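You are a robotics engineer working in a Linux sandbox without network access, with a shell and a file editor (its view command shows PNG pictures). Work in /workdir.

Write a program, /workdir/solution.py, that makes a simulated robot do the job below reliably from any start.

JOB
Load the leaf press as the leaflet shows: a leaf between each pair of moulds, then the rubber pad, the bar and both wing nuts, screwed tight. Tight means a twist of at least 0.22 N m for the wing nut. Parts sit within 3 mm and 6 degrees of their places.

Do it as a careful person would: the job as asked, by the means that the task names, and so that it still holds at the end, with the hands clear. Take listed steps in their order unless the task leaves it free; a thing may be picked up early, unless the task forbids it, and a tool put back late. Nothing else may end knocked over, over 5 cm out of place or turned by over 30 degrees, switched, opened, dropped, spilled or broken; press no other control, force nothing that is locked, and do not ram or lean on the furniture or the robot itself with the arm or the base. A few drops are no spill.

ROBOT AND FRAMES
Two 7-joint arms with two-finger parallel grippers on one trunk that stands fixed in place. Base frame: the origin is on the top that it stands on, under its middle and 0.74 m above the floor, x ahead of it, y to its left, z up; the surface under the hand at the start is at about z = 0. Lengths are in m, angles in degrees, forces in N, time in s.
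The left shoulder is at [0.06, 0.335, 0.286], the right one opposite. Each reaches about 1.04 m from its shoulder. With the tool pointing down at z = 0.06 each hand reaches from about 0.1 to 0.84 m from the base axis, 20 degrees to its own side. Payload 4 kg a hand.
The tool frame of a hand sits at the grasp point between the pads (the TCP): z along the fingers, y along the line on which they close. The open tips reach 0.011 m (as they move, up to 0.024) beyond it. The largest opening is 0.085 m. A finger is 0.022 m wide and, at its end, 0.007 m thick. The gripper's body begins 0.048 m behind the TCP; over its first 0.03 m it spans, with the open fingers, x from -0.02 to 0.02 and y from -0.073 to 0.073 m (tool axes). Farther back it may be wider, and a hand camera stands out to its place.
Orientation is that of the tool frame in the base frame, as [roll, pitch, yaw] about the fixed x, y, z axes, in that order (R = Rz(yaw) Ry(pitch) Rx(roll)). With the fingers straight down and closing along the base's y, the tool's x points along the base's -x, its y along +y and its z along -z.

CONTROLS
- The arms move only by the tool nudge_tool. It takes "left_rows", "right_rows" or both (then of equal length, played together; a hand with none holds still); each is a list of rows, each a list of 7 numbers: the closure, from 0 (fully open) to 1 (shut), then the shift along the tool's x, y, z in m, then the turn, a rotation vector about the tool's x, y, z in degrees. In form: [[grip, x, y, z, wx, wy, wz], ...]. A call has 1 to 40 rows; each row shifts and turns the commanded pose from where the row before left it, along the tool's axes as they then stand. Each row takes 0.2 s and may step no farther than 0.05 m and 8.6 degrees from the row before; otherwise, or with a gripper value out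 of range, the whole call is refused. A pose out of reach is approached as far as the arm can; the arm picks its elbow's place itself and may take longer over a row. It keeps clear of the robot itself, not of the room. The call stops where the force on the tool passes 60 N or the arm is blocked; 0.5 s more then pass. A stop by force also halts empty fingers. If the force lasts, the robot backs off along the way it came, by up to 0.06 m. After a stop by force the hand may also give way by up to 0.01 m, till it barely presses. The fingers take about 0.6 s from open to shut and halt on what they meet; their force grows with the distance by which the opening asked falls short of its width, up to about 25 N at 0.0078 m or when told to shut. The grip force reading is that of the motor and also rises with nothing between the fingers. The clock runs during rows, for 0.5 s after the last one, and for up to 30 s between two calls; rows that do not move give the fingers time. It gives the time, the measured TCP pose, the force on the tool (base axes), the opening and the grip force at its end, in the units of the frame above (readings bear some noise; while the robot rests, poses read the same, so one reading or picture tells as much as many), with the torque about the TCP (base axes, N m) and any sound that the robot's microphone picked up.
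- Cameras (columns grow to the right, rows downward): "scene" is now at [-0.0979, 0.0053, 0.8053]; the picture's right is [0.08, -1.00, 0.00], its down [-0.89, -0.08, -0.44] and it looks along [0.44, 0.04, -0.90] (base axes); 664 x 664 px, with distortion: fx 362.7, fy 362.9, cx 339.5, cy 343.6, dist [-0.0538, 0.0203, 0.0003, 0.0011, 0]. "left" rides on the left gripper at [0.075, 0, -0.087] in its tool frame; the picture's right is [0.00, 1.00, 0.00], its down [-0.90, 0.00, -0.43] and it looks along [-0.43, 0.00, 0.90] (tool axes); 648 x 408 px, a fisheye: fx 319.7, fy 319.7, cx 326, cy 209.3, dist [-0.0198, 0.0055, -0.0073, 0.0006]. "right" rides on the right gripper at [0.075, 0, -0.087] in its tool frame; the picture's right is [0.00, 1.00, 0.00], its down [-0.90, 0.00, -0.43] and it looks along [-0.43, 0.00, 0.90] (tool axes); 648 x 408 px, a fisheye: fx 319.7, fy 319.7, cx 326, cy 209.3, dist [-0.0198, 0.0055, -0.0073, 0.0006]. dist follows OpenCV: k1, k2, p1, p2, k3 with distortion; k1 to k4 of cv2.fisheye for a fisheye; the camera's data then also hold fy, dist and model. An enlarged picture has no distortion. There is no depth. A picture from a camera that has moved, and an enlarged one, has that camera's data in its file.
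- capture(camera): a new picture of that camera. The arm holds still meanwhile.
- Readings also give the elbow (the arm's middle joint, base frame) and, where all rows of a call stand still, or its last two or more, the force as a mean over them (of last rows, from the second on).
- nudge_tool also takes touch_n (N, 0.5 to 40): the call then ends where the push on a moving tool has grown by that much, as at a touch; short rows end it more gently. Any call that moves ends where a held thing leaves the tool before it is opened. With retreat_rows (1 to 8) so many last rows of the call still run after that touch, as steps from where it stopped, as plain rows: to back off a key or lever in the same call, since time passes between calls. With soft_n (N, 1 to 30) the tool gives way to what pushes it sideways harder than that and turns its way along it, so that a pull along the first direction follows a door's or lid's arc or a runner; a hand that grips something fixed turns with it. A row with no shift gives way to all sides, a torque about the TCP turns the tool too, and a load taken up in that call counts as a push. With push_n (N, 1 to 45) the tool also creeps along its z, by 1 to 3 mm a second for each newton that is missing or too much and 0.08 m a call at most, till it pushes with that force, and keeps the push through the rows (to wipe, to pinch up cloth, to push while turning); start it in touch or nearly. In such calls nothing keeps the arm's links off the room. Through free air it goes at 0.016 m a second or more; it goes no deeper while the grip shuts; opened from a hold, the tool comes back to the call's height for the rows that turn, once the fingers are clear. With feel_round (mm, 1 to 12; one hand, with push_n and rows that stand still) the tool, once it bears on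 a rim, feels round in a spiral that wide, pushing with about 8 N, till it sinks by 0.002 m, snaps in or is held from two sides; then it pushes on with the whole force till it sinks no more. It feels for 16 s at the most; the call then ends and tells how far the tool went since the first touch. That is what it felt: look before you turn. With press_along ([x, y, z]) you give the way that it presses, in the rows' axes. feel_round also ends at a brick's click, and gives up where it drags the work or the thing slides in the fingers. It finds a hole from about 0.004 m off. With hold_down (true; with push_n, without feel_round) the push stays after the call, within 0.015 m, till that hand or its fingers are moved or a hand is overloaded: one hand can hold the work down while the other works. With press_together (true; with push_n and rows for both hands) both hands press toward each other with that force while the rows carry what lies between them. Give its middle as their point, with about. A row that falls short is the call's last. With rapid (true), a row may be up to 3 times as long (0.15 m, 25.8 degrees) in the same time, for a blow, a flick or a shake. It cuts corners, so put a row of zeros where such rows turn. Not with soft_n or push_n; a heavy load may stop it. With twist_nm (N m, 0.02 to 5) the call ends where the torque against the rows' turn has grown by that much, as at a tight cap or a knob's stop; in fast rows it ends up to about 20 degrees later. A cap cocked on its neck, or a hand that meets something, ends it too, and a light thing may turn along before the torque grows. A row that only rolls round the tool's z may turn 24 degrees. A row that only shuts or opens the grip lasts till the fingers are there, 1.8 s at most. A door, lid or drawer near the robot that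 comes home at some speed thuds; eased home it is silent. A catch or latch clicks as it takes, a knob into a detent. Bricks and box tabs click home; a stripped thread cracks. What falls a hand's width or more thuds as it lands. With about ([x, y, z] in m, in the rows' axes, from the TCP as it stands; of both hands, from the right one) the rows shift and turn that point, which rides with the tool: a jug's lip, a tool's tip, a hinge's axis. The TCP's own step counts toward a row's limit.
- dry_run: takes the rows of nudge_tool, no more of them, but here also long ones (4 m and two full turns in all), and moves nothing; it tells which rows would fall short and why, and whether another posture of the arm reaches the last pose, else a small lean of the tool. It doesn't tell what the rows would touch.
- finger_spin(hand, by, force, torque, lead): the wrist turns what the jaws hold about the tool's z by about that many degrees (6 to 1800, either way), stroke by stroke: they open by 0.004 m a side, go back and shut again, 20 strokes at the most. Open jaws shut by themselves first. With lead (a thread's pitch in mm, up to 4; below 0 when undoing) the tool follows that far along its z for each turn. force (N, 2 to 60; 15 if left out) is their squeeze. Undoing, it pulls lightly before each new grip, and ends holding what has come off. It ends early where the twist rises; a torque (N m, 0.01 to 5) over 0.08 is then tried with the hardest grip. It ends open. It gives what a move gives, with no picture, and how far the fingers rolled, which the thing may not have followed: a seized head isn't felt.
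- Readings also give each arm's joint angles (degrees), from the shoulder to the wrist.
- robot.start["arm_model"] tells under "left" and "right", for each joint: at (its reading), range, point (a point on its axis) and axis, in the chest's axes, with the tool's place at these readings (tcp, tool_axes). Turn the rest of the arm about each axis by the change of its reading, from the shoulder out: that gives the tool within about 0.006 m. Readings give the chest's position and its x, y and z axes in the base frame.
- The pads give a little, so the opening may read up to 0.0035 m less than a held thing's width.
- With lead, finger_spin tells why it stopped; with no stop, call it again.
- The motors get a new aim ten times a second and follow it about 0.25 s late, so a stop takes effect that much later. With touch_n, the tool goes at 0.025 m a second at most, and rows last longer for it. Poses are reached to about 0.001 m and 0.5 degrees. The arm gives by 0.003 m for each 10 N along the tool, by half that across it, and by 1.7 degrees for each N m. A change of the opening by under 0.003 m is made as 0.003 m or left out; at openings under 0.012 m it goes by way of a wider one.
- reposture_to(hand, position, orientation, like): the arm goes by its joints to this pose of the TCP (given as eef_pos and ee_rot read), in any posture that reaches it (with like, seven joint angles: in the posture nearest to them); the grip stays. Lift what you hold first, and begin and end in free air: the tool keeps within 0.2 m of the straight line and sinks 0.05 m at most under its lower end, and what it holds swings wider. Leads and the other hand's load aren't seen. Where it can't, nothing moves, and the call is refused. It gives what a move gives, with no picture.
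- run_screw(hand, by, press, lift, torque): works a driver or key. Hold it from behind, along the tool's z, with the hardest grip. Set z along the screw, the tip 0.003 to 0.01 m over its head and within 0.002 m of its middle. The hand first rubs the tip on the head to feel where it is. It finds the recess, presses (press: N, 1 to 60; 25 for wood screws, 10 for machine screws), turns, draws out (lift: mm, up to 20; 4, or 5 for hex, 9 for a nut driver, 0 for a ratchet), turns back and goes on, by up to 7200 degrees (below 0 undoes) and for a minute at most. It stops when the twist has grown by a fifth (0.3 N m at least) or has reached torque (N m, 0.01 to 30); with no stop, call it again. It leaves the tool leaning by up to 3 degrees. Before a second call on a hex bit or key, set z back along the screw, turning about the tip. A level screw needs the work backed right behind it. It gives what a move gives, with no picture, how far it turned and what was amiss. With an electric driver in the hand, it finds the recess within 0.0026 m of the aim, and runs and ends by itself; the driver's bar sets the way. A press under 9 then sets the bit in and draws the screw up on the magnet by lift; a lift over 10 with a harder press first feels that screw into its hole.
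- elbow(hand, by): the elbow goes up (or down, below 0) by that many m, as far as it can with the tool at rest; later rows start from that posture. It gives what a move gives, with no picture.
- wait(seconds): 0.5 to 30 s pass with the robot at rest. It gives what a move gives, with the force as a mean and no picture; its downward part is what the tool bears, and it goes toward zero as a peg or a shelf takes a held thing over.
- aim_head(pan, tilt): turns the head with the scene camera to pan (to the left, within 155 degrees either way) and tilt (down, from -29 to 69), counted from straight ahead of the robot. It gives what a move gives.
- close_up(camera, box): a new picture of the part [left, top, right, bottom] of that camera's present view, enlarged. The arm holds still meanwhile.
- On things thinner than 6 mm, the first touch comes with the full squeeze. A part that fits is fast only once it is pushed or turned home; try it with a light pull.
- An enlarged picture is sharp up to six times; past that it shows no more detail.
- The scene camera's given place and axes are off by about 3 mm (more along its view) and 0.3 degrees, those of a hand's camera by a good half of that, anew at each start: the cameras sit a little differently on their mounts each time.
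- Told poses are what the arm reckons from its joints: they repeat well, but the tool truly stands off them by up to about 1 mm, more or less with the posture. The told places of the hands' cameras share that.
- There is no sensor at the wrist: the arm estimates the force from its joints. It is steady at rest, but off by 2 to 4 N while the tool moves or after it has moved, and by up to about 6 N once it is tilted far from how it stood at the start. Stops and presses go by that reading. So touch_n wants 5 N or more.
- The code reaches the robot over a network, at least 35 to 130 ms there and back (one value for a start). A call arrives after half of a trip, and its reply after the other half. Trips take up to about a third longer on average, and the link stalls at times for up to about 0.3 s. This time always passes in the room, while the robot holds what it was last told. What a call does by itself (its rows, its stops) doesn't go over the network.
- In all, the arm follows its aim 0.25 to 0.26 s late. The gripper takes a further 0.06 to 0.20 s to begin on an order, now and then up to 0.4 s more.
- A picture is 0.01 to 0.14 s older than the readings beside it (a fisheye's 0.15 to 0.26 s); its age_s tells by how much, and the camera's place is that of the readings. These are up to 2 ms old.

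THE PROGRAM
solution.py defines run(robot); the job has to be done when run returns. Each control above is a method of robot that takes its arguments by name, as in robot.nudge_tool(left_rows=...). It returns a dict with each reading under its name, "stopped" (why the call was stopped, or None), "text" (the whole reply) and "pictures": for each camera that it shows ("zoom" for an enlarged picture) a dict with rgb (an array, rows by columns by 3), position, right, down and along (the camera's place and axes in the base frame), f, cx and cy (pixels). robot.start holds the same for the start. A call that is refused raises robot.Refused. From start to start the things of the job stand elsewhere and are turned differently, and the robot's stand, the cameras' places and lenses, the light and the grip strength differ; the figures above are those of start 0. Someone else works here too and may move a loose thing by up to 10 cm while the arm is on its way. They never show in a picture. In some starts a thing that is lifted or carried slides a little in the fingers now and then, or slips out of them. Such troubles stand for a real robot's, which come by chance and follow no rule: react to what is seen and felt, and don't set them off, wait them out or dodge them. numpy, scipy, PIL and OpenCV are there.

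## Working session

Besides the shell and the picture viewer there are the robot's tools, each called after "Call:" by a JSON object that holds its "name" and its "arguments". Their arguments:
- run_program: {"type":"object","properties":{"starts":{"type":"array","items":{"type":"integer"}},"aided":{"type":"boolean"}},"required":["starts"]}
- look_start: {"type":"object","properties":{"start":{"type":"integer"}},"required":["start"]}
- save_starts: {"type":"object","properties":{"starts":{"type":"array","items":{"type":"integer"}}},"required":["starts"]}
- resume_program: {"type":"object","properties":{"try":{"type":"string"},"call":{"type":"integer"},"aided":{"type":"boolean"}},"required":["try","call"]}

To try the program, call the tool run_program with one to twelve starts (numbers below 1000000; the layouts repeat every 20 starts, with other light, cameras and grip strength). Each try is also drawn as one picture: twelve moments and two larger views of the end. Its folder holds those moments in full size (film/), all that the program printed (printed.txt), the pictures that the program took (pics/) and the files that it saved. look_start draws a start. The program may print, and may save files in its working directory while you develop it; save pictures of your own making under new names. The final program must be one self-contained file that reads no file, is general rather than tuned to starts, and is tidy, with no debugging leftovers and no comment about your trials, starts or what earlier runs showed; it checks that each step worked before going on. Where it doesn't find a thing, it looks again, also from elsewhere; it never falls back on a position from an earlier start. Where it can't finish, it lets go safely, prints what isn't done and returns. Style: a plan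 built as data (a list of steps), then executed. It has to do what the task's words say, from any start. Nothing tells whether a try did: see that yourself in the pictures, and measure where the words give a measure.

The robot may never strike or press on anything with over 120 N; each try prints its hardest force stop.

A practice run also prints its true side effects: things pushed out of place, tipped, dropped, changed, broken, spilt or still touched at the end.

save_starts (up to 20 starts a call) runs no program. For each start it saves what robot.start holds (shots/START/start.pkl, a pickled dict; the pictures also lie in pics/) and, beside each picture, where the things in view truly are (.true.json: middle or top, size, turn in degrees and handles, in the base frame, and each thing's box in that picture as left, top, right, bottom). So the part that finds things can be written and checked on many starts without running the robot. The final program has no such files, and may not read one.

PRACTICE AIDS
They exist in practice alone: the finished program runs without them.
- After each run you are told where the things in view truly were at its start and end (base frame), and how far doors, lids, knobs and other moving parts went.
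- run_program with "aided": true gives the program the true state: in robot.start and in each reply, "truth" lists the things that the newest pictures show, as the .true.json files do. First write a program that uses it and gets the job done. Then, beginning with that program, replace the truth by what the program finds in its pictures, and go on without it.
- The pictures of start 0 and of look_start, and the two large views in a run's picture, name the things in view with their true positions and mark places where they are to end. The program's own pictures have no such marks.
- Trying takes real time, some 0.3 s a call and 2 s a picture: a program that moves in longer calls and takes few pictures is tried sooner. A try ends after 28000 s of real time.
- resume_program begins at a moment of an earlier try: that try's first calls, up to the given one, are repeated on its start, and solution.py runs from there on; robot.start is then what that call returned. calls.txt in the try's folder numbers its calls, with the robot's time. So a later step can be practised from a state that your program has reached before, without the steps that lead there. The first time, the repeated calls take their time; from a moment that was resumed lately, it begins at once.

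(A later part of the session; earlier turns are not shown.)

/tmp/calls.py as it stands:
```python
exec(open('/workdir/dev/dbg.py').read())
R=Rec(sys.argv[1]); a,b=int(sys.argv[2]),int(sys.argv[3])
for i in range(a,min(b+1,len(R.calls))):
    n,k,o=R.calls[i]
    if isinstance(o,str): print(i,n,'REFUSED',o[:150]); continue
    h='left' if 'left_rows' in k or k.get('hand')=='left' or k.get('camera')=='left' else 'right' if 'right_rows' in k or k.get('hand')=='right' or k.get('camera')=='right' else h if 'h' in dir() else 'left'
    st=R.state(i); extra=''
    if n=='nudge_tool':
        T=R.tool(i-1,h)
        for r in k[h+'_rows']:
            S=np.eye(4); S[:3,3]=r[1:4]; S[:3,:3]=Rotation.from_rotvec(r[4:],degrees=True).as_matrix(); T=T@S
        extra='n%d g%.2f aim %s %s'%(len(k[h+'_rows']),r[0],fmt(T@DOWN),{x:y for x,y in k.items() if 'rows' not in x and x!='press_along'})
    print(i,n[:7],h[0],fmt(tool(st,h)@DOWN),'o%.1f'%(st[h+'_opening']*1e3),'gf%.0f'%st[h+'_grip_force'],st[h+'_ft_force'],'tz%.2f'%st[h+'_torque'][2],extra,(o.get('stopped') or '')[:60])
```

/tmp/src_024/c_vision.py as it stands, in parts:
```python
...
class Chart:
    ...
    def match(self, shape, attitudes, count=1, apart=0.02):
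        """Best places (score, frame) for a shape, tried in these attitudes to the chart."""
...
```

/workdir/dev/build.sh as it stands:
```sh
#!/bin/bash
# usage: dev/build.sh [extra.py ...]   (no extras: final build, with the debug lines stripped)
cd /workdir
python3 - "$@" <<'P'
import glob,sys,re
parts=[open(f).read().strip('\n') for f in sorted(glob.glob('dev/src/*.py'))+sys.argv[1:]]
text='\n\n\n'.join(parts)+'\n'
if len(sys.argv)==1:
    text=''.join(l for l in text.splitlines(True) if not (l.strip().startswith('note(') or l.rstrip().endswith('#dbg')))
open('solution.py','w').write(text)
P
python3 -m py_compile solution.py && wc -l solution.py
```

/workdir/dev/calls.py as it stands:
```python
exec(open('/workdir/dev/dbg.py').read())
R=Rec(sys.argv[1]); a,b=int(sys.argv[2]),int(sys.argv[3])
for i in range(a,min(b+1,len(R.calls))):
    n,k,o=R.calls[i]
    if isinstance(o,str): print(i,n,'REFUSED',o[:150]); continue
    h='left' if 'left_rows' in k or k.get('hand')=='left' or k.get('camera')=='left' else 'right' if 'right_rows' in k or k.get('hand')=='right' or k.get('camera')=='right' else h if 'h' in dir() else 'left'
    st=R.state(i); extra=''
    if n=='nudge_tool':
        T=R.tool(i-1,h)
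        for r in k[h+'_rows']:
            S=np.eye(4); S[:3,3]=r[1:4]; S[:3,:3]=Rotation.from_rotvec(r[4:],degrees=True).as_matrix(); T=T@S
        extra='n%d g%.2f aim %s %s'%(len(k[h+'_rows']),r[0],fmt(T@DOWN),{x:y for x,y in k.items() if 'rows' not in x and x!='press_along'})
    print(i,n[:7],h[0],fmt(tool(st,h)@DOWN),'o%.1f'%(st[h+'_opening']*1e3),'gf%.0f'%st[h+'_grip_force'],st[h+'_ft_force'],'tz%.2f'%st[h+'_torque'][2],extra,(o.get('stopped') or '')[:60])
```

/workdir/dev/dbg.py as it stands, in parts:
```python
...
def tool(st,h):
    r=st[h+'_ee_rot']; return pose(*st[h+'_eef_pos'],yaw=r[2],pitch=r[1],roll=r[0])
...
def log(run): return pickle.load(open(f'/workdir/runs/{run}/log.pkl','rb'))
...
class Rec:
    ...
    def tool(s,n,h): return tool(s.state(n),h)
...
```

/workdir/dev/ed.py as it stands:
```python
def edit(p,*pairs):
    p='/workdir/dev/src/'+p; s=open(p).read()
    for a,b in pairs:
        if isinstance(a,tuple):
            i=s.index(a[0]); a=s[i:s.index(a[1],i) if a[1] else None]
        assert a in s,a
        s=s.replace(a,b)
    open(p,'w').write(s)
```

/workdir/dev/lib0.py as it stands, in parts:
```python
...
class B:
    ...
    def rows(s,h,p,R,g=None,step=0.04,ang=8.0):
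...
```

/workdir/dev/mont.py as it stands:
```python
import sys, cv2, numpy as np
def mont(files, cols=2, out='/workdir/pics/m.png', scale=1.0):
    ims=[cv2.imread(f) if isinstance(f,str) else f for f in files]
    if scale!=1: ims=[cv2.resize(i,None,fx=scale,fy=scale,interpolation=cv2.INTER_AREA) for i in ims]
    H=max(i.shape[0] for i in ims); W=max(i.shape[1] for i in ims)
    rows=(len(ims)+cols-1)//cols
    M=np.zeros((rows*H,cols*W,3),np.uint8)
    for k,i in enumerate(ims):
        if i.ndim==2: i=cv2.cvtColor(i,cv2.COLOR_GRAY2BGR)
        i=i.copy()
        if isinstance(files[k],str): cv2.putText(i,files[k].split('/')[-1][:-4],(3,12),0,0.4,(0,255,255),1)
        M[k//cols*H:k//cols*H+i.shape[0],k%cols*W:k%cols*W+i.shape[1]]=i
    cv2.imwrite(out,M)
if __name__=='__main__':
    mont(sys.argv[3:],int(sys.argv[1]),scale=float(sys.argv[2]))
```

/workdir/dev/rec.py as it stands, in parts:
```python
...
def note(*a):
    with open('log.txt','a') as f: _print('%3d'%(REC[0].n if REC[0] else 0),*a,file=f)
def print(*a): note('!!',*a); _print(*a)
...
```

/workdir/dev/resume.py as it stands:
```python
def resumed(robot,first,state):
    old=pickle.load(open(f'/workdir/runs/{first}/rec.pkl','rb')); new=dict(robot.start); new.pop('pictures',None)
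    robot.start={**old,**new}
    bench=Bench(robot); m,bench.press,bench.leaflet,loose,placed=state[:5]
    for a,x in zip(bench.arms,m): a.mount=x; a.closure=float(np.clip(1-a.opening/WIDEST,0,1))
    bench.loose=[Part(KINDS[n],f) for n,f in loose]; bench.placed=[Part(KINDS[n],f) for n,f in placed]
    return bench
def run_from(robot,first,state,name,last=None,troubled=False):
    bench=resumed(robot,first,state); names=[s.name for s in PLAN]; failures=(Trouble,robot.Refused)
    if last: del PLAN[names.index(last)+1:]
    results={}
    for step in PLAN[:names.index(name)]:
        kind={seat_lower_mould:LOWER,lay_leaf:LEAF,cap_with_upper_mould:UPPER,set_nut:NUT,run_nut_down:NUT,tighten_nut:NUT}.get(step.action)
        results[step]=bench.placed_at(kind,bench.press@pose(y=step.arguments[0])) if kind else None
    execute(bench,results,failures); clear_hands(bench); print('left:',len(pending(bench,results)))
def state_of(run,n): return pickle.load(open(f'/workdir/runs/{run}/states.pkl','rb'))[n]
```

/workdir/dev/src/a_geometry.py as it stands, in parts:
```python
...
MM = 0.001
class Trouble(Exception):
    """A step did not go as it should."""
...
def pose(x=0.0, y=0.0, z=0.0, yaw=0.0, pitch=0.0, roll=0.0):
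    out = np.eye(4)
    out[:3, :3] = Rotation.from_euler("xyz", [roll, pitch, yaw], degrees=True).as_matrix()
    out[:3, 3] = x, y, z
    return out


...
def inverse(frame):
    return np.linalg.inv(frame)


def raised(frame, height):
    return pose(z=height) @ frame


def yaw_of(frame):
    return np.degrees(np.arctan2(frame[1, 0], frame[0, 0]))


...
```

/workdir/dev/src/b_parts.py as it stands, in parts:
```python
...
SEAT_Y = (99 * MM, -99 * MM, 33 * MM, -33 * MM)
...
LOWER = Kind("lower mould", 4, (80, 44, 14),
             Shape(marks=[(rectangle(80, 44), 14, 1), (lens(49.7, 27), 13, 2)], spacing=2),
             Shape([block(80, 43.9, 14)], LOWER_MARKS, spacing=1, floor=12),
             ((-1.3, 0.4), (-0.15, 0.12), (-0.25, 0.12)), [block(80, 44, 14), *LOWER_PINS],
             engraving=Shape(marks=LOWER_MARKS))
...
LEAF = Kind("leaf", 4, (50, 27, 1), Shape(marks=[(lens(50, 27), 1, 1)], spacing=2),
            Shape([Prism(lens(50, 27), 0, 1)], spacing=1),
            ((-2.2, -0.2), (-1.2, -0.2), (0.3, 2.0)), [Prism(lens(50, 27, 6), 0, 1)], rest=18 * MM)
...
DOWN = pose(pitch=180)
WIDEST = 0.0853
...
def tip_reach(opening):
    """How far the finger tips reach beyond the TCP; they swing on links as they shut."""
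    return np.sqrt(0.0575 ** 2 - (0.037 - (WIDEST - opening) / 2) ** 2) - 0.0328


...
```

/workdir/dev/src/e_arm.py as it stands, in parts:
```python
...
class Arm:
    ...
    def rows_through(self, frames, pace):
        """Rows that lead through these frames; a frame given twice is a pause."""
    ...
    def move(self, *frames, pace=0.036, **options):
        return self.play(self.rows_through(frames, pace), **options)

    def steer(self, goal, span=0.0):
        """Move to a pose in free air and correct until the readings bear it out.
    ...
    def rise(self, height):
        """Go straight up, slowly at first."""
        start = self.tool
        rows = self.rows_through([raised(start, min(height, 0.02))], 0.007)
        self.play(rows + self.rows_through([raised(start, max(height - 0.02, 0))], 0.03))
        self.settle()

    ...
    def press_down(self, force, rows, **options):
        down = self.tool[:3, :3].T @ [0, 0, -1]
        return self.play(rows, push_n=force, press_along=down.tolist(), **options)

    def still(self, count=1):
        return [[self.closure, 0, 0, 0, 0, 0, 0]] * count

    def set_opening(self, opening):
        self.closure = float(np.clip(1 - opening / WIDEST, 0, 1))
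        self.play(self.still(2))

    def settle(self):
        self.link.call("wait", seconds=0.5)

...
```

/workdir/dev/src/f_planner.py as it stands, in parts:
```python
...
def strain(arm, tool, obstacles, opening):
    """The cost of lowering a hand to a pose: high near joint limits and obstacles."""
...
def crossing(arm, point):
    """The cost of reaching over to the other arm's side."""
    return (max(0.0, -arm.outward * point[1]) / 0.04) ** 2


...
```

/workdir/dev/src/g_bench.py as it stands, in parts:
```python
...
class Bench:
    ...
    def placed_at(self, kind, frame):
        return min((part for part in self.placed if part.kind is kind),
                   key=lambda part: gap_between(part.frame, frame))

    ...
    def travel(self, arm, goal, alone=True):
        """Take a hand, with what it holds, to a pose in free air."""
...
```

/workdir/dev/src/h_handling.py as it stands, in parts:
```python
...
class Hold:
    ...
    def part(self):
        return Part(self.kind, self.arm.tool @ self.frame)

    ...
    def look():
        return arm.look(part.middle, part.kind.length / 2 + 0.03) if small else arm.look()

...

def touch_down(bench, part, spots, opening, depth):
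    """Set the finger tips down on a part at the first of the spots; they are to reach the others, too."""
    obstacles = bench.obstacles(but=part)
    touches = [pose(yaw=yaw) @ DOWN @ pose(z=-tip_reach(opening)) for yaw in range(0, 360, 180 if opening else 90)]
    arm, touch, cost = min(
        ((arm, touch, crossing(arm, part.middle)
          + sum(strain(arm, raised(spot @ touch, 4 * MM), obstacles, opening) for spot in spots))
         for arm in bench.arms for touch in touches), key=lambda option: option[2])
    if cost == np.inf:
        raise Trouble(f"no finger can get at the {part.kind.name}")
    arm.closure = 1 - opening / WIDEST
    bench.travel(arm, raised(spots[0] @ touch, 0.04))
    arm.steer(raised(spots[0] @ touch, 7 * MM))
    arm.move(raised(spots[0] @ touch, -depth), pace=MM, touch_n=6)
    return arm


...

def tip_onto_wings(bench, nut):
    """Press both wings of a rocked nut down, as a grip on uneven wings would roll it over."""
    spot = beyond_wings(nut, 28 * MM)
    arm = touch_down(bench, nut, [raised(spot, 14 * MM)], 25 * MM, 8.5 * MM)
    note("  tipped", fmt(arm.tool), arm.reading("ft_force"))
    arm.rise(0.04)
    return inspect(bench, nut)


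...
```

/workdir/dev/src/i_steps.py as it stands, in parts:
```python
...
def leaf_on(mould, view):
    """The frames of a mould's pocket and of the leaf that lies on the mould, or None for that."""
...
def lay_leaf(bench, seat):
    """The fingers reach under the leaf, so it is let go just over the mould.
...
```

View /workdir/pics/m.png

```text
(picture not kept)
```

```bash
cd /workdir; cat > /tmp/drags.py <<'E'
exec(open('/workdir/dev/dbg.py').read())
import re,os
land={}
for d in sorted(glob.glob('runs/0[12][0-9]_*')+glob.glob('runs/03*')):
    run=os.path.basename(d)
    if not os.path.exists(d+'/log.txt') or not os.path.exists(d+'/rec.pkl'): continue
    L=open(d+'/log.txt').read().split('\n')
    leaf=[(int(l[:4]),[float(x) for x in re.findall(r'-?\d+\.\d+',l)]) for l in L if re.match(r'\s*\d+   leaf \[[^\]]*\] \d\.\d\d$',l)]
    if not leaf: continue
    step=None; fresh=False
    for l in L:
        m=re.match(r'\s*\d+ lay leaf (\d)',l)
        if m: step=int(m[1]); fresh=False
        if step and 'lowered' in l: fresh=True
        if fresh and re.match(r'\s*\d+   leaf \[[^\]]*\] \d\.\d\d$',l):
            v=[float(x) for x in re.findall(r'-?\d+\.\d+',l)]; land.setdefault(step,[]).append((run[:3],v[0],v[1])); fresh=False
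    if len(leaf)<=4 and run[:3] not in('025',): continue
    R=Rec(run)
    for i,c in enumerate(R.calls):
        if i and c[0]=='nudge_tool' and 'push_n' in c[1] and 'feel_round' not in c[1]:
            h='left' if 'left_rows' in c[1] else 'right'; rows=c[1][h+'_rows']
            if rows[0][0]<0.999: continue
            a,b=R.tool(i-1,h),R.tool(i,h)
            bef=[v for n,v in leaf if n<i][-1:]; aft=[v for n,v in leaf if n>i][:1]
            if not bef or not aft: continue
            cmd=a[:3,:3]@np.sum(np.array(rows)[:,1:4],0)
            print(run,i,h[0],'yaw %.0f'%yaw_of(a@DOWN),'N',c[1]['push_n'],'cmd',(cmd[:2]/MM).round(1),'hand',((b-a)[:2,3]/MM).round(1),'z %.1f %.1f'%(a[2,3]/MM,b[2,3]/MM),'leaf',bef[0][:2],'->',aft[0][:2],c[2][h+'_ft_force'])
for k in sorted(land):
    v=np.array([x[1:] for x in land[k] if x[0]>='017']); print(k,len(v),'|y| sorted',np.sort(np.abs(v[:,1])),'|x|max',np.sort(np.abs(v[:,0]))[-3:])
E
python3 /tmp/drags.py 2>&1 | cut -c1-250
```

```text
021_start32 207 l yaw 91 N 6 cmd [0.4 1.7] hand [0.3 0.1] z 53.2 53.1 leaf [-0.4, -1.7] -> [-0.1, -1.6] [-0.8, -0.1, 5.0]
021_start35 149 l yaw 91 N 6 cmd [0.4 3. ] hand [0.6 2.7] z 55.2 54.6 leaf [-0.4, -3.0] -> [0.2, -1.7] [-0.9, 0.9, 5.9]
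021_start35 159 l yaw 90 N 6 cmd [-0.2  1.7] hand [0.4 1. ] z 54.7 54.4 leaf [0.2, -1.7] -> [0.3, -1.7] [0.4, 0.3, -0.9]
021_start36 135 l yaw 0 N 6 cmd [0.9 1.7] hand [0.2 0. ] z 53.3 53.1 leaf [-0.9, -1.7] -> [-0.8, -1.6] [0.1, -1.0, 7.1]
021_start36 147 l yaw 0 N 6 cmd [0.8 1.6] hand [0.6 0.3] z 53.3 53.3 leaf [-0.8, -1.6] -> [-0.5, -1.2] [1.1, -1.3, 4.5]
021_start39 162 r yaw 89 N 6 cmd [ 0.1 -2.5] hand [ 0.8 -3.2] z 54.5 52.6 leaf [-0.2, 2.5] -> [0.8, 1.5] [0.9, -0.9, 3.1]
021_start39 172 r yaw 90 N 6 cmd [-0.8 -1.5] hand [ 0.  -1.1] z 52.9 52.6 leaf [0.8, 1.5] -> [0.7, 0.9] [0.5, 1.5, 4.2]
024_start41 189 r yaw 90 N 6 cmd [-0.5 -2.9] hand [-0.3 -0.2] z 54.8 54.8 leaf [0.5, 2.9] -> [1.1, 3.3] [-1.1, -0.6, 0.2]
024_start41 200 r yaw 91 N 6 cmd [-1.1 -3.3] hand [-0.4 -2. ] z 55.2 54.6 leaf [1.1, 3.3] -> [1.1, 2.7] [0.2, -0.2, 3.4]
024_start41 210 r yaw 91 N 6 cmd [-1.1 -2.7] hand [-0.1 -1.7] z 54.9 54.6 leaf [1.1, 2.7] -> [1.1, 2.6] [-1.3, 0.2, 5.4]
024_start41 222 r yaw 91 N 6 cmd [-1.1 -2.6] hand [-1.  -2.9] z 54.9 53.2 leaf [1.1, 2.6] -> [1.0, 1.7] [-0.9, -1.6, 0.6]
024_start41 253 r yaw 91 N 6 cmd [-1.  -1.7] hand [-0.1 -1. ] z 53.1 53.1 leaf [1.0, 1.7] -> [0.9, 0.9] [-2.1, 0.4, 3.6]
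024_start43 207 l yaw 90 N 6 cmd [-0.3 -3.1] hand [ 0.  -1.5] z 54.6 54.2 leaf [0.3, 3.1] -> [0.7, 3.3] [-1.3, 3.7, 6.6]
024_start43 218 l yaw 91 N 6 cmd [-0.7 -3.3] hand [-0.7 -2.7] z 54.7 54.3 leaf [0.7, 3.3] -> [0.5, 3.1] [-1.3, 2.7, 4.6]
024_start43 233 l yaw 91 N 6 cmd [-0.5 -3.1] hand [-0.3 -3.4] z 54.7 54.3 leaf [0.5, 3.1] -> [0.5, 2.9] [-0.6, 2.1, 4.7]
024_start43 243 l yaw 91 N 6 cmd [-0.5 -3. ] hand [-1.5 -3.7] z 54.7 52.8 leaf [0.5, 2.9] -> [0.2, 1.7] [-2.9, 1.7, 3.0]
024_start43 276 l yaw 91 N 6 cmd [-0.2 -1.7] hand [-0.9 -1. ] z 52.8 52.9 leaf [0.2, 1.7] -> [-0.3, 0.3] [-1.9, 1.8, 5.4]
024_start45 145 l yaw 91 N 6 cmd [-0.3  2.9] hand [0.3 2.8] z 54.8 54.5 leaf [0.3, -2.9] -> [1.0, -2.1] [-0.8, -0.1, 5.9]
024_start45 156 l yaw 90 N 6 cmd [-1.   2.1] hand [0.3 1.3] z 54.8 54.3 leaf [1.0, -2.1] -> [1.0, -1.7] [-0.6, -1.1, 5.2]
024_start45 170 l yaw 90 N 6 cmd [-1.   1.7] hand [-0.6  0.9] z 54.6 54.4 leaf [1.0, -1.7] -> [0.9, -1.6] [-0.6, 0.1, 6.4]
024_start45 181 l yaw 90 N 6 cmd [-0.9  1.6] hand [-0.1  0.1] z 54.7 54.5 leaf [0.9, -1.6] -> [1.0, -1.7] [-0.2, -1.5, 6.0]
024_start45 211 l yaw 90 N 6 cmd [-1.   1.7] hand [-0.1  0.1] z 54.7 54.5 leaf [1.0, -1.7] -> [0.8, -1.6] [0.0, 0.3, 5.1]
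024_start45 221 l yaw 90 N 6 cmd [-0.8  1.6] hand [0.1 0.1] z 54.7 54.5 leaf [0.8, -1.6] -> [0.8, -1.5] [-1.0, -0.8, 6.0]
024_start45 236 l yaw 90 N 6 cmd [-0.9  1.5] hand [-0.1  0. ] z 55.0 54.8 leaf [0.8, -1.5] -> [0.9, -1.5] [-1.0, 0.8, 5.0]
024_start45 251 l yaw 90 N 6 cmd [-0.9  1.5] hand [-0.1  0.2] z 54.9 54.5 leaf [0.9, -1.5] -> [1.1, -1.5] [-1.1, -2.1, 7.5]
024_start45 281 l yaw 90 N 6 cmd [-1.1  1.5] hand [-0.1  0.1] z 54.6 54.4 leaf [1.1, -1.5] -> [0.9, -1.4] [-0.6, -0.8, 4.4]
024_start46 148 l yaw 0 N 6 cmd [-0.5  2.1] hand [-0.5  0.5] z 54.2 54.0 leaf [0.5, -2.1] -> [1.1, -2.2] [-0.5, -1.1, 4.8]
024_start46 159 l yaw -2 N 6 cmd [-1.1  2.2] hand [-0.9  1.1] z 54.2 53.9 leaf [1.1, -2.2] -> [0.7, -2.3] [-0.8, -0.5, 4.4]
024_start46 170 l yaw -1 N 6 cmd [-0.7  2.3] hand [-0.6  1.5] z 54.2 54.0 leaf [0.7, -2.3] -> [0.4, -2.1] [-2.8, -1.6, 3.6]
024_start46 181 l yaw 90 N 6 cmd [-0.4  2.1] hand [0.  1.4] z 54.6 54.5 leaf [0.4, -2.1] -> [0.3, -1.9] [-2.0, -0.4, 5.3]
024_start46 213 l yaw 90 N 6 cmd [-0.3  1.9] hand [0.3 1.5] z 54.3 54.1 leaf [0.3, -1.9] -> [0.3, -2.2] [-1.4, -0.3, 5.9]
024_start46 225 l yaw 90 N 6 cmd [-0.3  2.2] hand [-0.6  0.9] z 54.5 54.4 leaf [0.3, -2.2] -> [0.4, -2.5] [-2.3, -0.8, 5.2]
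024_start46 236 l yaw 90 N 6 cmd [-0.4  2.5] hand [0.2 0.2] z 54.5 54.3 leaf [0.4, -2.5] -> [0.6, -2.6] [-3.4, -1.1, 5.3]
024_start46 246 l yaw 90 N 6 cmd [-0.6  2.6] hand [-0.8  1.8] z 54.5 54.3 leaf [0.6, -2.6] -> [1.1, -3.1] [-2.6, -1.4, 5.0]
024_start46 278 l yaw 90 N 6 cmd [-1.   3.2] hand [-1.1  1.7] z 54.6 54.4 leaf [1.1, -3.1] -> [0.7, -3.0] [0.2, -0.5, 5.0]
024_start46 288 l yaw 89 N 6 cmd [-0.7  3. ] hand [-0.1  0.3] z 54.7 54.4 leaf [0.7, -3.0] -> [0.7, -3.1] [-2.7, -0.6, 7.0]
024_start46 298 l yaw 89 N 6 cmd [-0.7  3.1] hand [0.  0.9] z 54.5 54.2 leaf [0.7, -3.1] -> [0.8, -3.3] [-0.5, -0.8, 6.0]
024_start46 309 l yaw 90 N 6 cmd [-0.8  3.3] hand [-0.7  1.3] z 54.6 54.4 leaf [0.8, -3.3] -> [0.9, -3.5] [-1.8, -1.2, 5.0]
024_start46 343 l yaw 89 N 6 cmd [-0.8  3.5] hand [-0.2  0.4] z 54.4 54.1 leaf [0.9, -3.5] -> [0.7, -3.6] [-3.5, -1.9, 6.0]
024_start46 354 l yaw 89 N 6 cmd [-0.6  3.6] hand [0.  1.1] z 54.6 54.2 leaf [0.7, -3.6] -> [0.9, -4.1] [-4.2, -1.4, 4.6]
024_start46 367 l yaw 89 N 6 cmd [-0.8  4.1] hand [-1.   4.4] z 54.7 54.2 leaf [0.9, -4.1] -> [0.9, -4.2] [-2.1, -1.2, 4.6]
024_start46 378 l yaw 89 N 6 cmd [-0.9  4.2] hand [-1.4  3. ] z 54.7 54.4 leaf [0.9, -4.2] -> [0.9, -4.2] [-1.6, -2.1, 5.0]
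024_start46 408 l yaw 89 N 6 cmd [-0.9  4.2] hand [-0.3  1.3] z 54.8 54.3 leaf [0.9, -4.2] -> [0.8, -4.3] [-2.0, -1.1, 4.8]
024_start46 421 l yaw 89 N 6 cmd [-0.8  4.3] hand [-0.1  1.6] z 54.6 54.2 leaf [0.8, -4.3] -> [1.0, -4.4] [-2.2, -1.7, 7.0]
024_start46 435 l yaw 90 N 6 cmd [-1.   4.4] hand [-0.2  2.3] z 54.6 54.3 leaf [1.0, -4.4] -> [1.0, -4.5] [-1.3, -2.6, 4.8]
024_start46 449 l yaw 89 N 6 cmd [-1.   4.5] hand [-1.1  3.4] z 54.7 54.4 leaf [1.0, -4.5] -> [1.6, -4.5] [-2.6, -0.8, 4.1]
024_start46 482 l yaw 89 N 6 cmd [-1.5  4.6] hand [-1.1  3.3] z 54.9 54.4 leaf [1.6, -4.5] -> [1.4, -4.3] [-1.0, -2.4, 5.0]
024_start46 493 l yaw 89 N 6 cmd [-1.4  4.4] hand [-1.   2.9] z 54.6 54.4 leaf [1.4, -4.3] -> [1.4, -4.1] [-1.3, -3.2, 5.6]
024_start46 503 l yaw 89 N 6 cmd [-1.3  4.2] hand [-0.7  4.7] z 54.8 54.3 leaf [1.4, -4.1] -> [1.4, -4.2] [-1.1, -1.9, 4.7]
024_start48 174 r yaw -89 N 6 cmd [-0.2 -2. ] hand [ 0.4 -1.6] z 54.9 54.5 leaf [0.3, 2.0] -> [0.5, 2.0] [0.8, 1.2, 5.4]
024_start48 185 r yaw -89 N 6 cmd [-0.5 -2. ] hand [-0.3 -1.1] z 55.0 54.6 leaf [0.5, 2.0] -> [0.4, 3.5] [0.9, 1.9, 5.5]
024_start48 196 r yaw -90 N 6 cmd [-0.3 -3.5] hand [-0.3 -2.5] z 54.9 54.6 leaf [0.4, 3.5] -> [0.0, 3.7] [-0.1, 1.8, 5.0]
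024_start48 207 r yaw -89 N 6 cmd [ 0.1 -3.7] hand [ 0.9 -2.5] z 54.9 54.6 leaf [0.0, 3.7] -> [0.2, 4.9] [0.4, 1.0, 4.7]
024_start48 237 r yaw -89 N 6 cmd [-0.1 -4.9] hand [ 0.  -1.4] z 55.2 54.5 leaf [0.2, 4.9] -> [0.6, 3.8] [-1.1, 2.7, 6.7]
024_start48 252 r yaw -89 N 6 cmd [-0.5 -3.8] hand [ 0.4 -1.5] z 55.1 54.7 leaf [0.6, 3.8] -> [0.6, 4.2] [-0.1, 1.2, 4.3]
024_start48 262 r yaw -89 N 6 cmd [-0.6 -4.2] hand [ 0.3 -4.2] z 55.0 54.4 leaf [0.6, 4.2] -> [0.6, 4.5] [1.7, -0.7, 6.6]
024_start48 277 r yaw -88 N 6 cmd [-0.5 -4.5] hand [-0.4 -3. ] z 55.2 54.7 leaf [0.6, 4.5] -> [0.4, 5.1] [0.9, 2.4, 3.1]
024_start48 309 r yaw -88 N 6 cmd [-0.3 -5.1] hand [ 0.5 -3. ] z 55.1 54.9 leaf [0.4, 5.1] -> [0.5, 3.5] [0.3, 2.2, 3.0]
024_start48 320 r yaw -89 N 6 cmd [-0.5 -3.5] hand [ 0.9 -3.2] z 55.1 54.4 leaf [0.5, 3.5] -> [0.6, 3.8] [1.7, -1.1, 6.7]
024_start48 335 r yaw -90 N 6 cmd [-0.6 -3.8] hand [ 0.6 -2.1] z 55.0 54.7 leaf [0.6, 3.8] -> [0.7, 3.9] [-0.4, 1.7, 5.1]
024_start48 350 r yaw -90 N 6 cmd [-0.7 -3.9] hand [ 0.1 -1.3] z 54.9 54.7 leaf [0.7, 3.9] -> [0.6, 5.3] [0.2, 1.5, 4.5]
024_start48 387 r yaw -90 N 6 cmd [-0.6 -5.3] hand [-0.5 -2.9] z 55.3 54.7 leaf [0.6, 5.3] -> [1.1, 4.4] [0.5, 2.8, 5.4]
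024_start48 400 r yaw -90 N 6 cmd [-1.1 -4.4] hand [-0.3 -0.6] z 54.9 54.8 leaf [1.1, 4.4] -> [1.0, 4.6] [1.1, 2.3, 5.8]
024_start48 410 r yaw -90 N 6 cmd [-1.  -4.6] hand [-0.5 -0.8] z 55.0 54.7 leaf [1.0, 4.6] -> [0.9, 4.8] [1.0, 3.0, 6.0]
024_start48 420 r yaw -90 N 6 cmd [-0.9 -4.8] hand [-0.4 -2.4] z 55.1 54.8 leaf [0.9, 4.8] -> [0.8, 5.5] [0.2, 1.8, 5.5]
024_start48 452 r yaw -90 N 6 cmd [-0.8 -5.6] hand [ 0.4 -4.1] z 55.2 54.6 leaf [0.8, 5.5] -> [1.2, 3.6] [0.8, 1.0, 4.3]
024_start48 462 r yaw -89 N 6 cmd [-1.1 -3.6] hand [-0.1 -0.8] z 55.2 54.7 leaf [1.2, 3.6] -> [1.1, 3.9] [2.5, 2.8, 5.1]
024_start48 477 r yaw -89 N 6 cmd [-1.1 -3.9] hand [-0.3 -0.4] z 54.9 54.6 leaf [1.1, 3.9] -> [1.2, 4.0] [0.8, 2.9, 5.5]
024_start48 489 r yaw -89 N 6 cmd [-1.1 -4.1] hand [-0.2 -0.5] z 54.8 54.4 leaf [1.2, 4.0] -> [0.9, 4.5] [1.2, 2.3, 6.3]
024_start48 521 r yaw -89 N 6 cmd [-0.8 -4.6] hand [-0.7 -4.1] z 55.1 54.7 leaf [0.9, 4.5] -> [0.9, 2.8] [-0.5, 0.4, 4.1]
024_start48 531 r yaw -90 N 6 cmd [-0.9 -2.8] hand [-0.2 -0.8] z 54.9 54.4 leaf [0.9, 2.8] -> [0.7, 2.7] [2.5, 1.5, 3.6]
024_start48 541 r yaw -90 N 6 cmd [-0.7 -2.7] hand [-0.2 -0.2] z 54.7 54.4 leaf [0.7, 2.7] -> [0.6, 2.9] [1.2, 1.3, 4.3]
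031_start40 137 r yaw 90 N 5 cmd [ 0.3 -4.7] hand [ 0.9 -3.1] z 55.3 55.0 leaf [-0.2, 2.9] -> [0.7, 2.8] [-0.9, 2.8, 5.8]
031_start40 154 r yaw 91 N 5 cmd [-1.1 -4.5] hand [-1.  -4.1] z 55.1 54.8 leaf [0.7, 2.8] -> [0.7, 2.7] [0.3, 1.8, 4.4]
031_start40 167 r yaw 91 N 5 cmd [-1.1 -4.5] hand [-0.7 -3.6] z 55.1 54.6 leaf [0.7, 2.7] -> [0.8, 2.8] [2.5, 1.2, 4.9]
031_start40 180 r yaw 91 N 5 cmd [-1.2 -4.5] hand [-0.1 -2.7] z 55.3 54.8 leaf [0.8, 2.8] -> [0.9, 3.0] [-0.3, 3.0, 4.3]
031_start40 217 r yaw 90 N 5 cmd [-1.3 -4.8] hand [-1.6 -4.6] z 55.2 54.8 leaf [0.9, 3.0] -> [0.8, 2.7] [-1.0, 1.6, 6.0]
031_start40 230 r yaw 91 N 5 cmd [-1.3 -4.4] hand [-0.4 -3.5] z 55.3 54.7 leaf [0.8, 2.7] -> [0.9, 2.7] [0.7, 3.0, 5.0]
031_start40 245 r yaw 91 N 5 cmd [-1.4 -4.4] hand [-1.1 -3. ] z 55.2 54.9 leaf [0.9, 2.7] -> [0.5, 2.2] [-0.1, 2.0, 4.9]
031_start40 258 r yaw 91 N 5 cmd [-0.9 -4. ] hand [-0.6 -3.7] z 55.4 54.7 leaf [0.5, 2.2] -> [0.6, 2.0] [-0.3, 0.4, 4.4]
031_start40 297 r yaw 91 N 5 cmd [-1.2 -3.7] hand [-0.7 -2.8] z 55.1 54.8 leaf [0.6, 2.0] -> [0.8, 2.2] [-0.9, 1.8, 4.9]
031_start40 309 r yaw 91 N 5 cmd [-1.4 -3.9] hand [-1.5 -4.2] z 55.1 53.3 leaf [0.8, 2.2] -> [0.7, 1.5] [-0.7, 0.0, 3.3]
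1 19 |y| sorted [0.1 0.1 0.1 0.1 0.2 0.3 0.3 0.4 0.6 0.7 0.8 0.8 1.1 1.1 1.7 2.1 2.9 3.  3.1] |x|max [0.6 0.9 0.9]
2 18 |y| sorted [0.  0.1 0.1 0.2 0.2 0.3 0.3 0.6 0.7 0.9 1.  1.1 1.2 1.6 2.  2.5 2.9 2.9] |x|max [0.5 0.5 0.6]
3 17 |y| sorted [0.  0.  0.1 0.1 0.2 0.3 0.3 0.3 0.5 0.7 0.7 0.7 1.  1.3 1.3 1.5 1.7] |x|max [0.9 1.1 1.2]
4 17 |y| sorted [0.  0.  0.  0.1 0.1 0.1 0.1 0.2 0.2 0.2 0.3 0.3 0.4 0.4 0.6 1.3 1.5] |x|max [0.6 0.7 1.4]
```

```bash
cd /workdir
python3 - <<'E'
exec(open('dev/ed.py').read())
edit('h_handling.py',(('def touch_down','def tip_onto_wings'),'''def touch_down(bench, part, spots, opening, depth, yaws=(0, 180)):
    """Set the finger tips down at the first of the spots on a part; they are to reach the others, too."""
    obstacles = bench.obstacles(but=part)
    touches = [pose(yaw=yaw) @ DOWN @ pose(z=-tip_reach(opening)) for yaw in yaws]
    arm, touch, cost = min(
        ((arm, touch, crossing(arm, part.middle)
          + sum(strain(arm, raised(spot @ touch, 4 * MM), obstacles, opening) for spot in spots))
         for arm in bench.arms for touch in touches), key=lambda option: option[2])
    if cost == np.inf:
        raise Trouble(f"no finger can get at the {part.kind.name}")
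    arm.closure = 1 - opening / WIDEST
    bench.travel(arm, raised(spots[0] @ touch, 0.04))
    arm.steer(raised(spots[0] @ touch, 7 * MM))
    arm.move(raised(spots[0] @ touch, -depth), pace=MM, touch_n=6)
    return arm


def stroke(bench, part, start, end, yaws):
    """Slide the shut finger tips over a part from one spot to another, with a light push."""
    arm = touch_down(bench, part, [start, end], 0.0, 4 * MM, yaws)
    arm.press_down(5, arm.still(3) + arm.rows_through([end @ inverse(start) @ arm.tool], 1.5 * MM) + arm.still(2))
    for height in (0.005, 0.055):
        arm.rise(height)
    arm.set_opening(0.04)
    arm.settle()
    return arm


'''))
E
cat > dev/x16.py <<'E'
def run(robot):
    bench=resumed(robot,'024_start40',state_of('031_start40',107))
    mould=bench.placed_at(LOWER,bench.press@pose(y=SEAT_Y[1]))
    bench.loose=[p for p in bench.loose if p.kind is not LEAF or abs(p.frame[1,3]-0.331)>0.01]
    view=bench.arms[0].look(mould.middle,0.06)
    for k in range(2):
        pocket,frame=leaf_on(mould,view)
        off=(inverse(pocket)@frame)[1,3]; side=np.sign(off)
        if abs(off)<1.3*MM: break
        rim=raised(pocket,1.5*MM)
        arm=stroke(bench,mould,rim@pose(y=off+side*(13.5+7+2.5)*MM),rim@pose(y=side*(13.5+7-3)*MM),(0,180))
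        view=arm.look(mould.middle,0.06)
    leaf_on(mould,view)
E
dev/build.sh dev/resume.py dev/x16.py dev/rec.py; sed -n 202,204p runs/031_start40/calls.txt
```

```text
2006 solution.py
202 336.1 s wait
203 336.2 s close_up
204 341.6 s nudge_tool
```

Call:
{"name": "resume_program", "arguments": {"try": "031_start40", "call": 203}}

```text
start 40: the program ran to its end; ended at 335 s after 1 calls; force stops 3, the hardest at 75 N; side effects: none; picture: runs/032_start40/film.png
truly, at the start (base frame, m): lower mould middle [0.224, 0.271, 0.011], turned -52.0 degrees; leaf blank middle [0.488, 0.383, 0.019], turned -89.0 degrees; upper mould middle [0.229, -0.201, 0.006], turned -118.0 degrees; lower mould middle [0.215, 0.387, 0.011], turned -84.0 degrees; leaf blank middle [0.488, 0.327, 0.019], turned -89.0 degrees; upper mould middle [0.206, -0.334, 0.006], turned -117.0 degrees; lower mould middle [0.409, 0.244, 0.011], turned 3.0 degrees; leaf blank middle [0.489, 0.271, 0.019], turned -89.0 degrees; upper mould middle [0.411, -0.197, 0.006], turned 178.0 degrees; lower mould middle [0.347, 0.387, 0.011], turned -85.0 degrees; leaf blank middle [0.489, 0.215, 0.019], turned -89.0 degrees; upper mould middle [0.355, -0.298, 0.006], turned -96.0 degrees; rubber pad middle [0.185, 0.028, 0.005], turned -104.0 degrees; press bar middle [0.494, -0.012, 0.008], turned -88.0 degrees; wing nut middle [0.516, -0.23, 0.012], turned -37.0 degrees; wing nut middle [0.44, -0.359, 0.01], turned 61.0 degrees
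truly, at the end (base frame, m): lower mould middle [0.338, 0.058, 0.027], turned -90.0 degrees; leaf blank middle [0.488, 0.383, 0.019], turned -89.0 degrees; upper mould middle [0.229, -0.201, 0.006], turned -118.0 degrees; lower mould middle [0.218, 0.389, 0.011], turned -83.0 degrees; leaf blank middle [0.488, 0.327, 0.019], turned -89.0 degrees; upper mould middle [0.206, -0.334, 0.006], turned -117.0 degrees; lower mould middle [0.337, 0.122, 0.027], turned -90.0 degrees; leaf blank middle [0.489, 0.271, 0.019], turned -89.0 degrees; upper mould middle [0.411, -0.197, 0.006], turned 178.0 degrees; lower mould middle [0.337, -0.076, 0.027], turned -90.0 degrees; leaf blank middle [0.489, 0.215, 0.019], turned -89.0 degrees; upper mould middle [0.355, -0.298, 0.006], turned -96.0 degrees; rubber pad middle [0.185, 0.028, 0.005], turned -104.0 degrees; press bar middle [0.494, -0.012, 0.008], turned -88.0 degrees; wing nut middle [0.516, -0.23, 0.012], turned -37.0 degrees; wing nut middle [0.44, -0.359, 0.01], turned 61.0 degrees
_run(REC[0])
         ~~~~^^^^^^^^
  File "solution.py", line 1968, in run
    off=(inverse(pocket)@frame)[1,3]; side=np.sign(off)
         ~~~~~~~~~~~~~~~^~~~~~
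ValueError: matmul: Input operand 1 does not have enough dimensions (has 0, gufunc core with signature (n?,k),(k,m?)->(n?,m?) requires 1)
```

```bash
cd /workdir && cut -c1-170 runs/032_start40/log.txt; python3 dev/calls.py 032_start40 6 40 | cut -c1-200
```

```text
  1   mould [-1.0 -0.3 0.0 | 0.1 t0.0] 0.92
  1   leaf [-0.1 0.3 0.0 | -1.6 t0.0] 0.03
  1 Traceback (most recent call last):
  File "solution.py", line 2005, in run
    try: _run(REC[0])
         ~~~~^^^^^^^^
  File "solution.py", line 1968, in run
    off=(inverse(pocket)@frame)[1,3]; side=np.sign(off)
         ~~~~~~~~~~~~~~~^~~~~~
ValueError: matmul: Input operand 1 does not have enough dimensions (has 0, gufunc core with signature (n?,k),(k,m?)->(n?,m?) requires 1)
```

```bash
cd /workdir && cat > dev/x16.py <<'E'
def centre_leaf(bench,mould,view):
    for k in range(3):
        pocket,frame=leaf_on(mould,view)
        off=(inverse(pocket)@frame)[1,3]; side=np.sign(off)
        if abs(off)<1.3*MM or k==2: break
        rim=raised(pocket,1.5*MM)
        arm=stroke(bench,mould,rim@pose(y=off+side*(13.5+7+2.5)*MM),rim@pose(y=side*(13.5+7-3)*MM),(0,180))
        view=arm.look(mould.middle,0.06)
    return frame
_present=present
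def run(robot):
    global aim_at
    bench=resumed(robot,'024_start49',state_of('024_start49',117))
    true_aim=aim_at
    for seat,off in zip(SEAT_Y,(-3,3.5,-4,3)):
        count=[0]
        def biased(mould):
            count[0]+=1
            return (lambda view: pose(y=off*MM)@true_aim(mould)(view)) if count[0]==1 else true_aim(mould)
        aim_at=biased
        note('leaf',seat)
        lay_leaf(bench,seat)
E
dev/build.sh dev/resume.py dev/x16.py dev/rec.py
```

```text
2015 solution.py
```

Call:
{"name": "resume_program", "arguments": {"try": "024_start49", "call": 117}}

```text
start 49: the program ran to its end; ended at 469 s after 187 calls; force stops 0; side effects: none; picture: runs/033_start49/film.png
truly, at the start (base frame, m): lower mould middle [0.254, 0.264, 0.011], turned -82.0 degrees; leaf blank middle [0.483, 0.368, 0.019], turned -90.0 degrees; upper mould middle [0.151, -0.163, 0.006], turned -93.0 degrees; lower mould middle [0.265, 0.393, 0.011], turned -89.0 degrees; leaf blank middle [0.483, 0.312, 0.019], turned -90.0 degrees; upper mould middle [0.274, -0.272, 0.006], turned -152.0 degrees; lower mould middle [0.374, 0.266, 0.011], turned -105.0 degrees; leaf blank middle [0.483, 0.256, 0.019], turned -90.0 degrees; upper mould middle [0.39, -0.226, 0.006], turned -82.0 degrees; lower mould middle [0.383, 0.346, 0.011], turned -88.0 degrees; leaf blank middle [0.483, 0.2, 0.019], turned -90.0 degrees; upper mould middle [0.383, -0.3, 0.006], turned -105.0 degrees; rubber pad middle [0.189, 0.054, 0.005], turned -68.0 degrees; press bar middle [0.449, -0.017, 0.008], turned -91.0 degrees; wing nut middle [0.583, -0.212, 0.012], turned 9.0 degrees; wing nut middle [0.56, -0.329, 0.012], turned -20.0 degrees
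truly, at the end (base frame, m): lower mould middle [0.338, -0.01, 0.027], turned 90.0 degrees; leaf blank middle [0.339, 0.123, 0.029], turned -90.0 degrees; upper mould middle [0.151, -0.163, 0.006], turned -93.0 degrees; lower mould middle [0.337, 0.058, 0.027], turned 90.0 degrees; leaf blank middle [0.338, 0.056, 0.029], turned -89.0 degrees; upper mould middle [0.274, -0.272, 0.006], turned -152.0 degrees; lower mould middle [0.338, 0.123, 0.027], turned 89.0 degrees; leaf blank middle [0.339, -0.074, 0.029], turned -89.0 degrees; upper mould middle [0.39, -0.226, 0.006], turned -82.0 degrees; lower mould middle [0.339, -0.076, 0.027], turned -90.0 degrees; leaf blank middle [0.338, -0.008, 0.029], turned 91.0 degrees; upper mould middle [0.383, -0.3, 0.006], turned -105.0 degrees; rubber pad middle [0.189, 0.054, 0.005], turned -68.0 degrees; press bar middle [0.449, -0.017, 0.008], turned -91.0 degrees; wing nut middle [0.583, -0.212, 0.012], turned 9.0 degrees; wing nut middle [0.56, -0.329, 0.012], turned -20.0 degrees
```

```bash
cd /workdir && grep -v "sighted\|mould\|in hand" runs/033_start49/log.txt | cut -c1-170; python3 dev/calls.py 033_start49 1 400 | grep -B1 -A1 "push_n" | cut -c1-200
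```

```text
  0 leaf 0.099
  0   left grip 27 lean 0 cost 2.6 [486.5 366.2 18.0 | -1.8 t0.0]
 22   lowered [-0.27  0.05  0.24] [0.1, 0.3, -0.3]
 26   leaf [0.2 0.1 0.0 | 0.4 t0.0] 0.96
 26 leaf -0.099
 26   left grip 27 lean 0 cost 2.7 [486.0 253.4 18.0 | 0.9 t0.0]
 41   lowered [-0.23 -0.37  0.19] [-1.0, 0.2, 1.2]
 45   leaf [-0.1 2.1 0.0 | 0.4 t0.0] 0.98
 61   leaf [0.2 1.5 0.0 | 0.6 t0.0] 0.98
 77   leaf [0.2 1.5 0.0 | 0.8 t0.0] 0.97
 77 leaf 0.033
 77   left grip 27 lean 0 cost 1.4 [486.6 309.9 18.0 | -0.2 t0.0]
 98   lowered [0.26 0.2  0.2 ] [-0.8, -0.1, 0.3]
102   leaf [-0.3 3.9 0.0 | 1.9 t0.0] 0.97
115   leaf [-0.7 1.4 0.0 | 1.3 t0.0] 0.96
132   leaf [-0.7 1.4 0.0 | 1.2 t0.0] 0.95
132 leaf -0.033
132   left grip 27 lean 0 cost 1.4 [486.0 197.4 18.0 | 0.9 t0.0]
151   lowered [ 0.03 -0.4   0.1 ] [-1.2, -0.6, 0.6]
155   leaf [0.0 -3.1 0.0 | 1.9 t0.0] 0.96
174   leaf [0.6 -1.5 0.0 | 1.1 t0.0] 0.97
187   leaf [0.6 -1.5 0.0 | 1.1 t0.0] 0.97
53 nudge_t r [337.8 -50.3 53.7 | 179.8 t0.1] o0.0 gf20 [-1.3, 0.9, 3.1] tz0.24 n12 g1.00 aim [337.4 -50.6 50.4 | 179.9 t0.0] {'touch_n': 6} stopped in row 12 (right hand): the force on the tool change
54 nudge_t r [338.3 -56.5 53.6 | 179.8 t0.2] o0.0 gf18 [-2.3, 4.8, 4.4] tz0.20 n11 g1.00 aim [337.8 -57.9 53.7 | 179.8 t0.1] {'push_n': 5} 
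55 nudge_t r [337.8 -58.8 56.1 | 179.8 t0.2] o0.0 gf21 [-0.9, 2.0, -0.8] tz0.07 n2 g1.00 aim [338.3 -56.5 58.6 | 179.8 t0.2] {} 
--
69 nudge_t r [338.8 -49.8 53.9 | -179.7 t0.1] o0.0 gf23 [-2.5, 1.4, 0.9] tz0.10 n12 g1.00 aim [338.4 -50.2 50.4 | -179.9 t0.0] {'touch_n': 6} stopped in row 12 (right hand): the force on the tool chan
70 nudge_t r [338.8 -55.1 53.5 | 179.9 t0.1] o0.0 gf23 [-2.4, 4.8, 4.8] tz0.02 n10 g1.00 aim [338.8 -56.8 53.9 | -179.7 t0.1] {'push_n': 5} 
71 nudge_t r [338.4 -57.4 56.9 | 179.9 t0.1] o0.0 gf22 [-1.6, 0.7, -1.0] tz-0.05 n2 g1.00 aim [338.8 -55.1 58.5 | 179.9 t0.1] {} 
--
107 nudge_t l [337.5 29.6 52.2 | 180.0 t0.0] o0.0 gf22 [-0.1, -0.5, 4.6] tz0.21 n12 g1.00 aim [336.6 30.3 50.4 | 179.7 t0.0] {'touch_n': 6} 
108 nudge_t l [337.2 37.5 53.9 | 180.0 t0.2] o0.0 gf23 [-0.2, -3.4, 5.4] tz0.09 n12 g1.00 aim [337.6 39.0 52.2 | 180.0 t0.0] {'push_n': 5} 
109 nudge_t l [336.9 39.1 56.9 | 180.0 t0.0] o0.0 gf22 [0.7, -0.5, -0.8] tz0.09 n2 g1.00 aim [337.2 37.5 58.9 | 180.0 t0.2] {} 
--
124 nudge_t l [337.1 33.1 53.8 | 180.0 t0.0] o0.0 gf22 [-0.9, 0.9, 0.4] tz0.06 n11 g1.00 aim [336.8 32.9 50.4 | 179.9 t0.0] {'touch_n': 6} stopped in row 10 (left hand): the force on the tool changed
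125 nudge_t l [337.7 38.4 53.7 | 180.0 t0.2] o0.0 gf23 [-2.7, -2.4, 6.6] tz0.21 n10 g1.00 aim [337.1 40.0 53.8 | 180.0 t0.0] {'push_n': 5} 
126 nudge_t l [336.9 40.6 56.8 | 180.0 t0.2] o0.0 gf22 [-0.7, -1.2, 0.2] tz0.02 n2 g1.00 aim [337.7 38.4 58.7 | 180.0 t0.2] {} 
--
166 nudge_t r [338.1 17.1 53.9 | -179.9 t0.0] o0.0 gf15 [-1.1, 1.2, 1.4] tz0.10 n12 g1.00 aim [338.1 17.0 50.4 | -179.7 t0.0] {'touch_n': 6} stopped in row 12 (right hand): the force on the tool chang
167 nudge_t r [338.5 10.7 53.8 | -179.9 t0.4] o0.0 gf14 [-2.2, 4.4, 5.5] tz0.03 n11 g1.00 aim [338.1 8.5 53.9 | -179.9 t0.0] {'push_n': 5} 
168 nudge_t r [338.1 8.0 57.1 | -179.9 t0.4] o0.0 gf15 [-1.3, 2.8, 0.2] tz-0.03 n2 g1.00 aim [338.5 10.7 58.8 | -179.9 t0.4] {} 
--
179 nudge_t r [338.2 16.1 53.7 | -179.9 t0.1] o0.0 gf22 [-1.3, 0.8, 1.9] tz0.08 n12 g1.00 aim [338.0 15.8 50.4 | -179.6 t0.0] {'touch_n': 6} stopped in row 12 (right hand): the force on the tool chang
180 nudge_t r [338.4 11.1 53.8 | -179.8 t0.3] o0.0 gf22 [-2.3, 3.6, 4.5] tz0.02 n10 g1.00 aim [338.2 9.1 53.7 | -179.9 t0.1] {'push_n': 5} 
181 nudge_t r [338.0 9.0 56.8 | -179.8 t0.3] o0.0 gf23 [-1.4, 2.1, -0.8] tz0.03 n2 g1.00 aim [338.4 11.1 58.8 | -179.8 t0.3] {} 
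```

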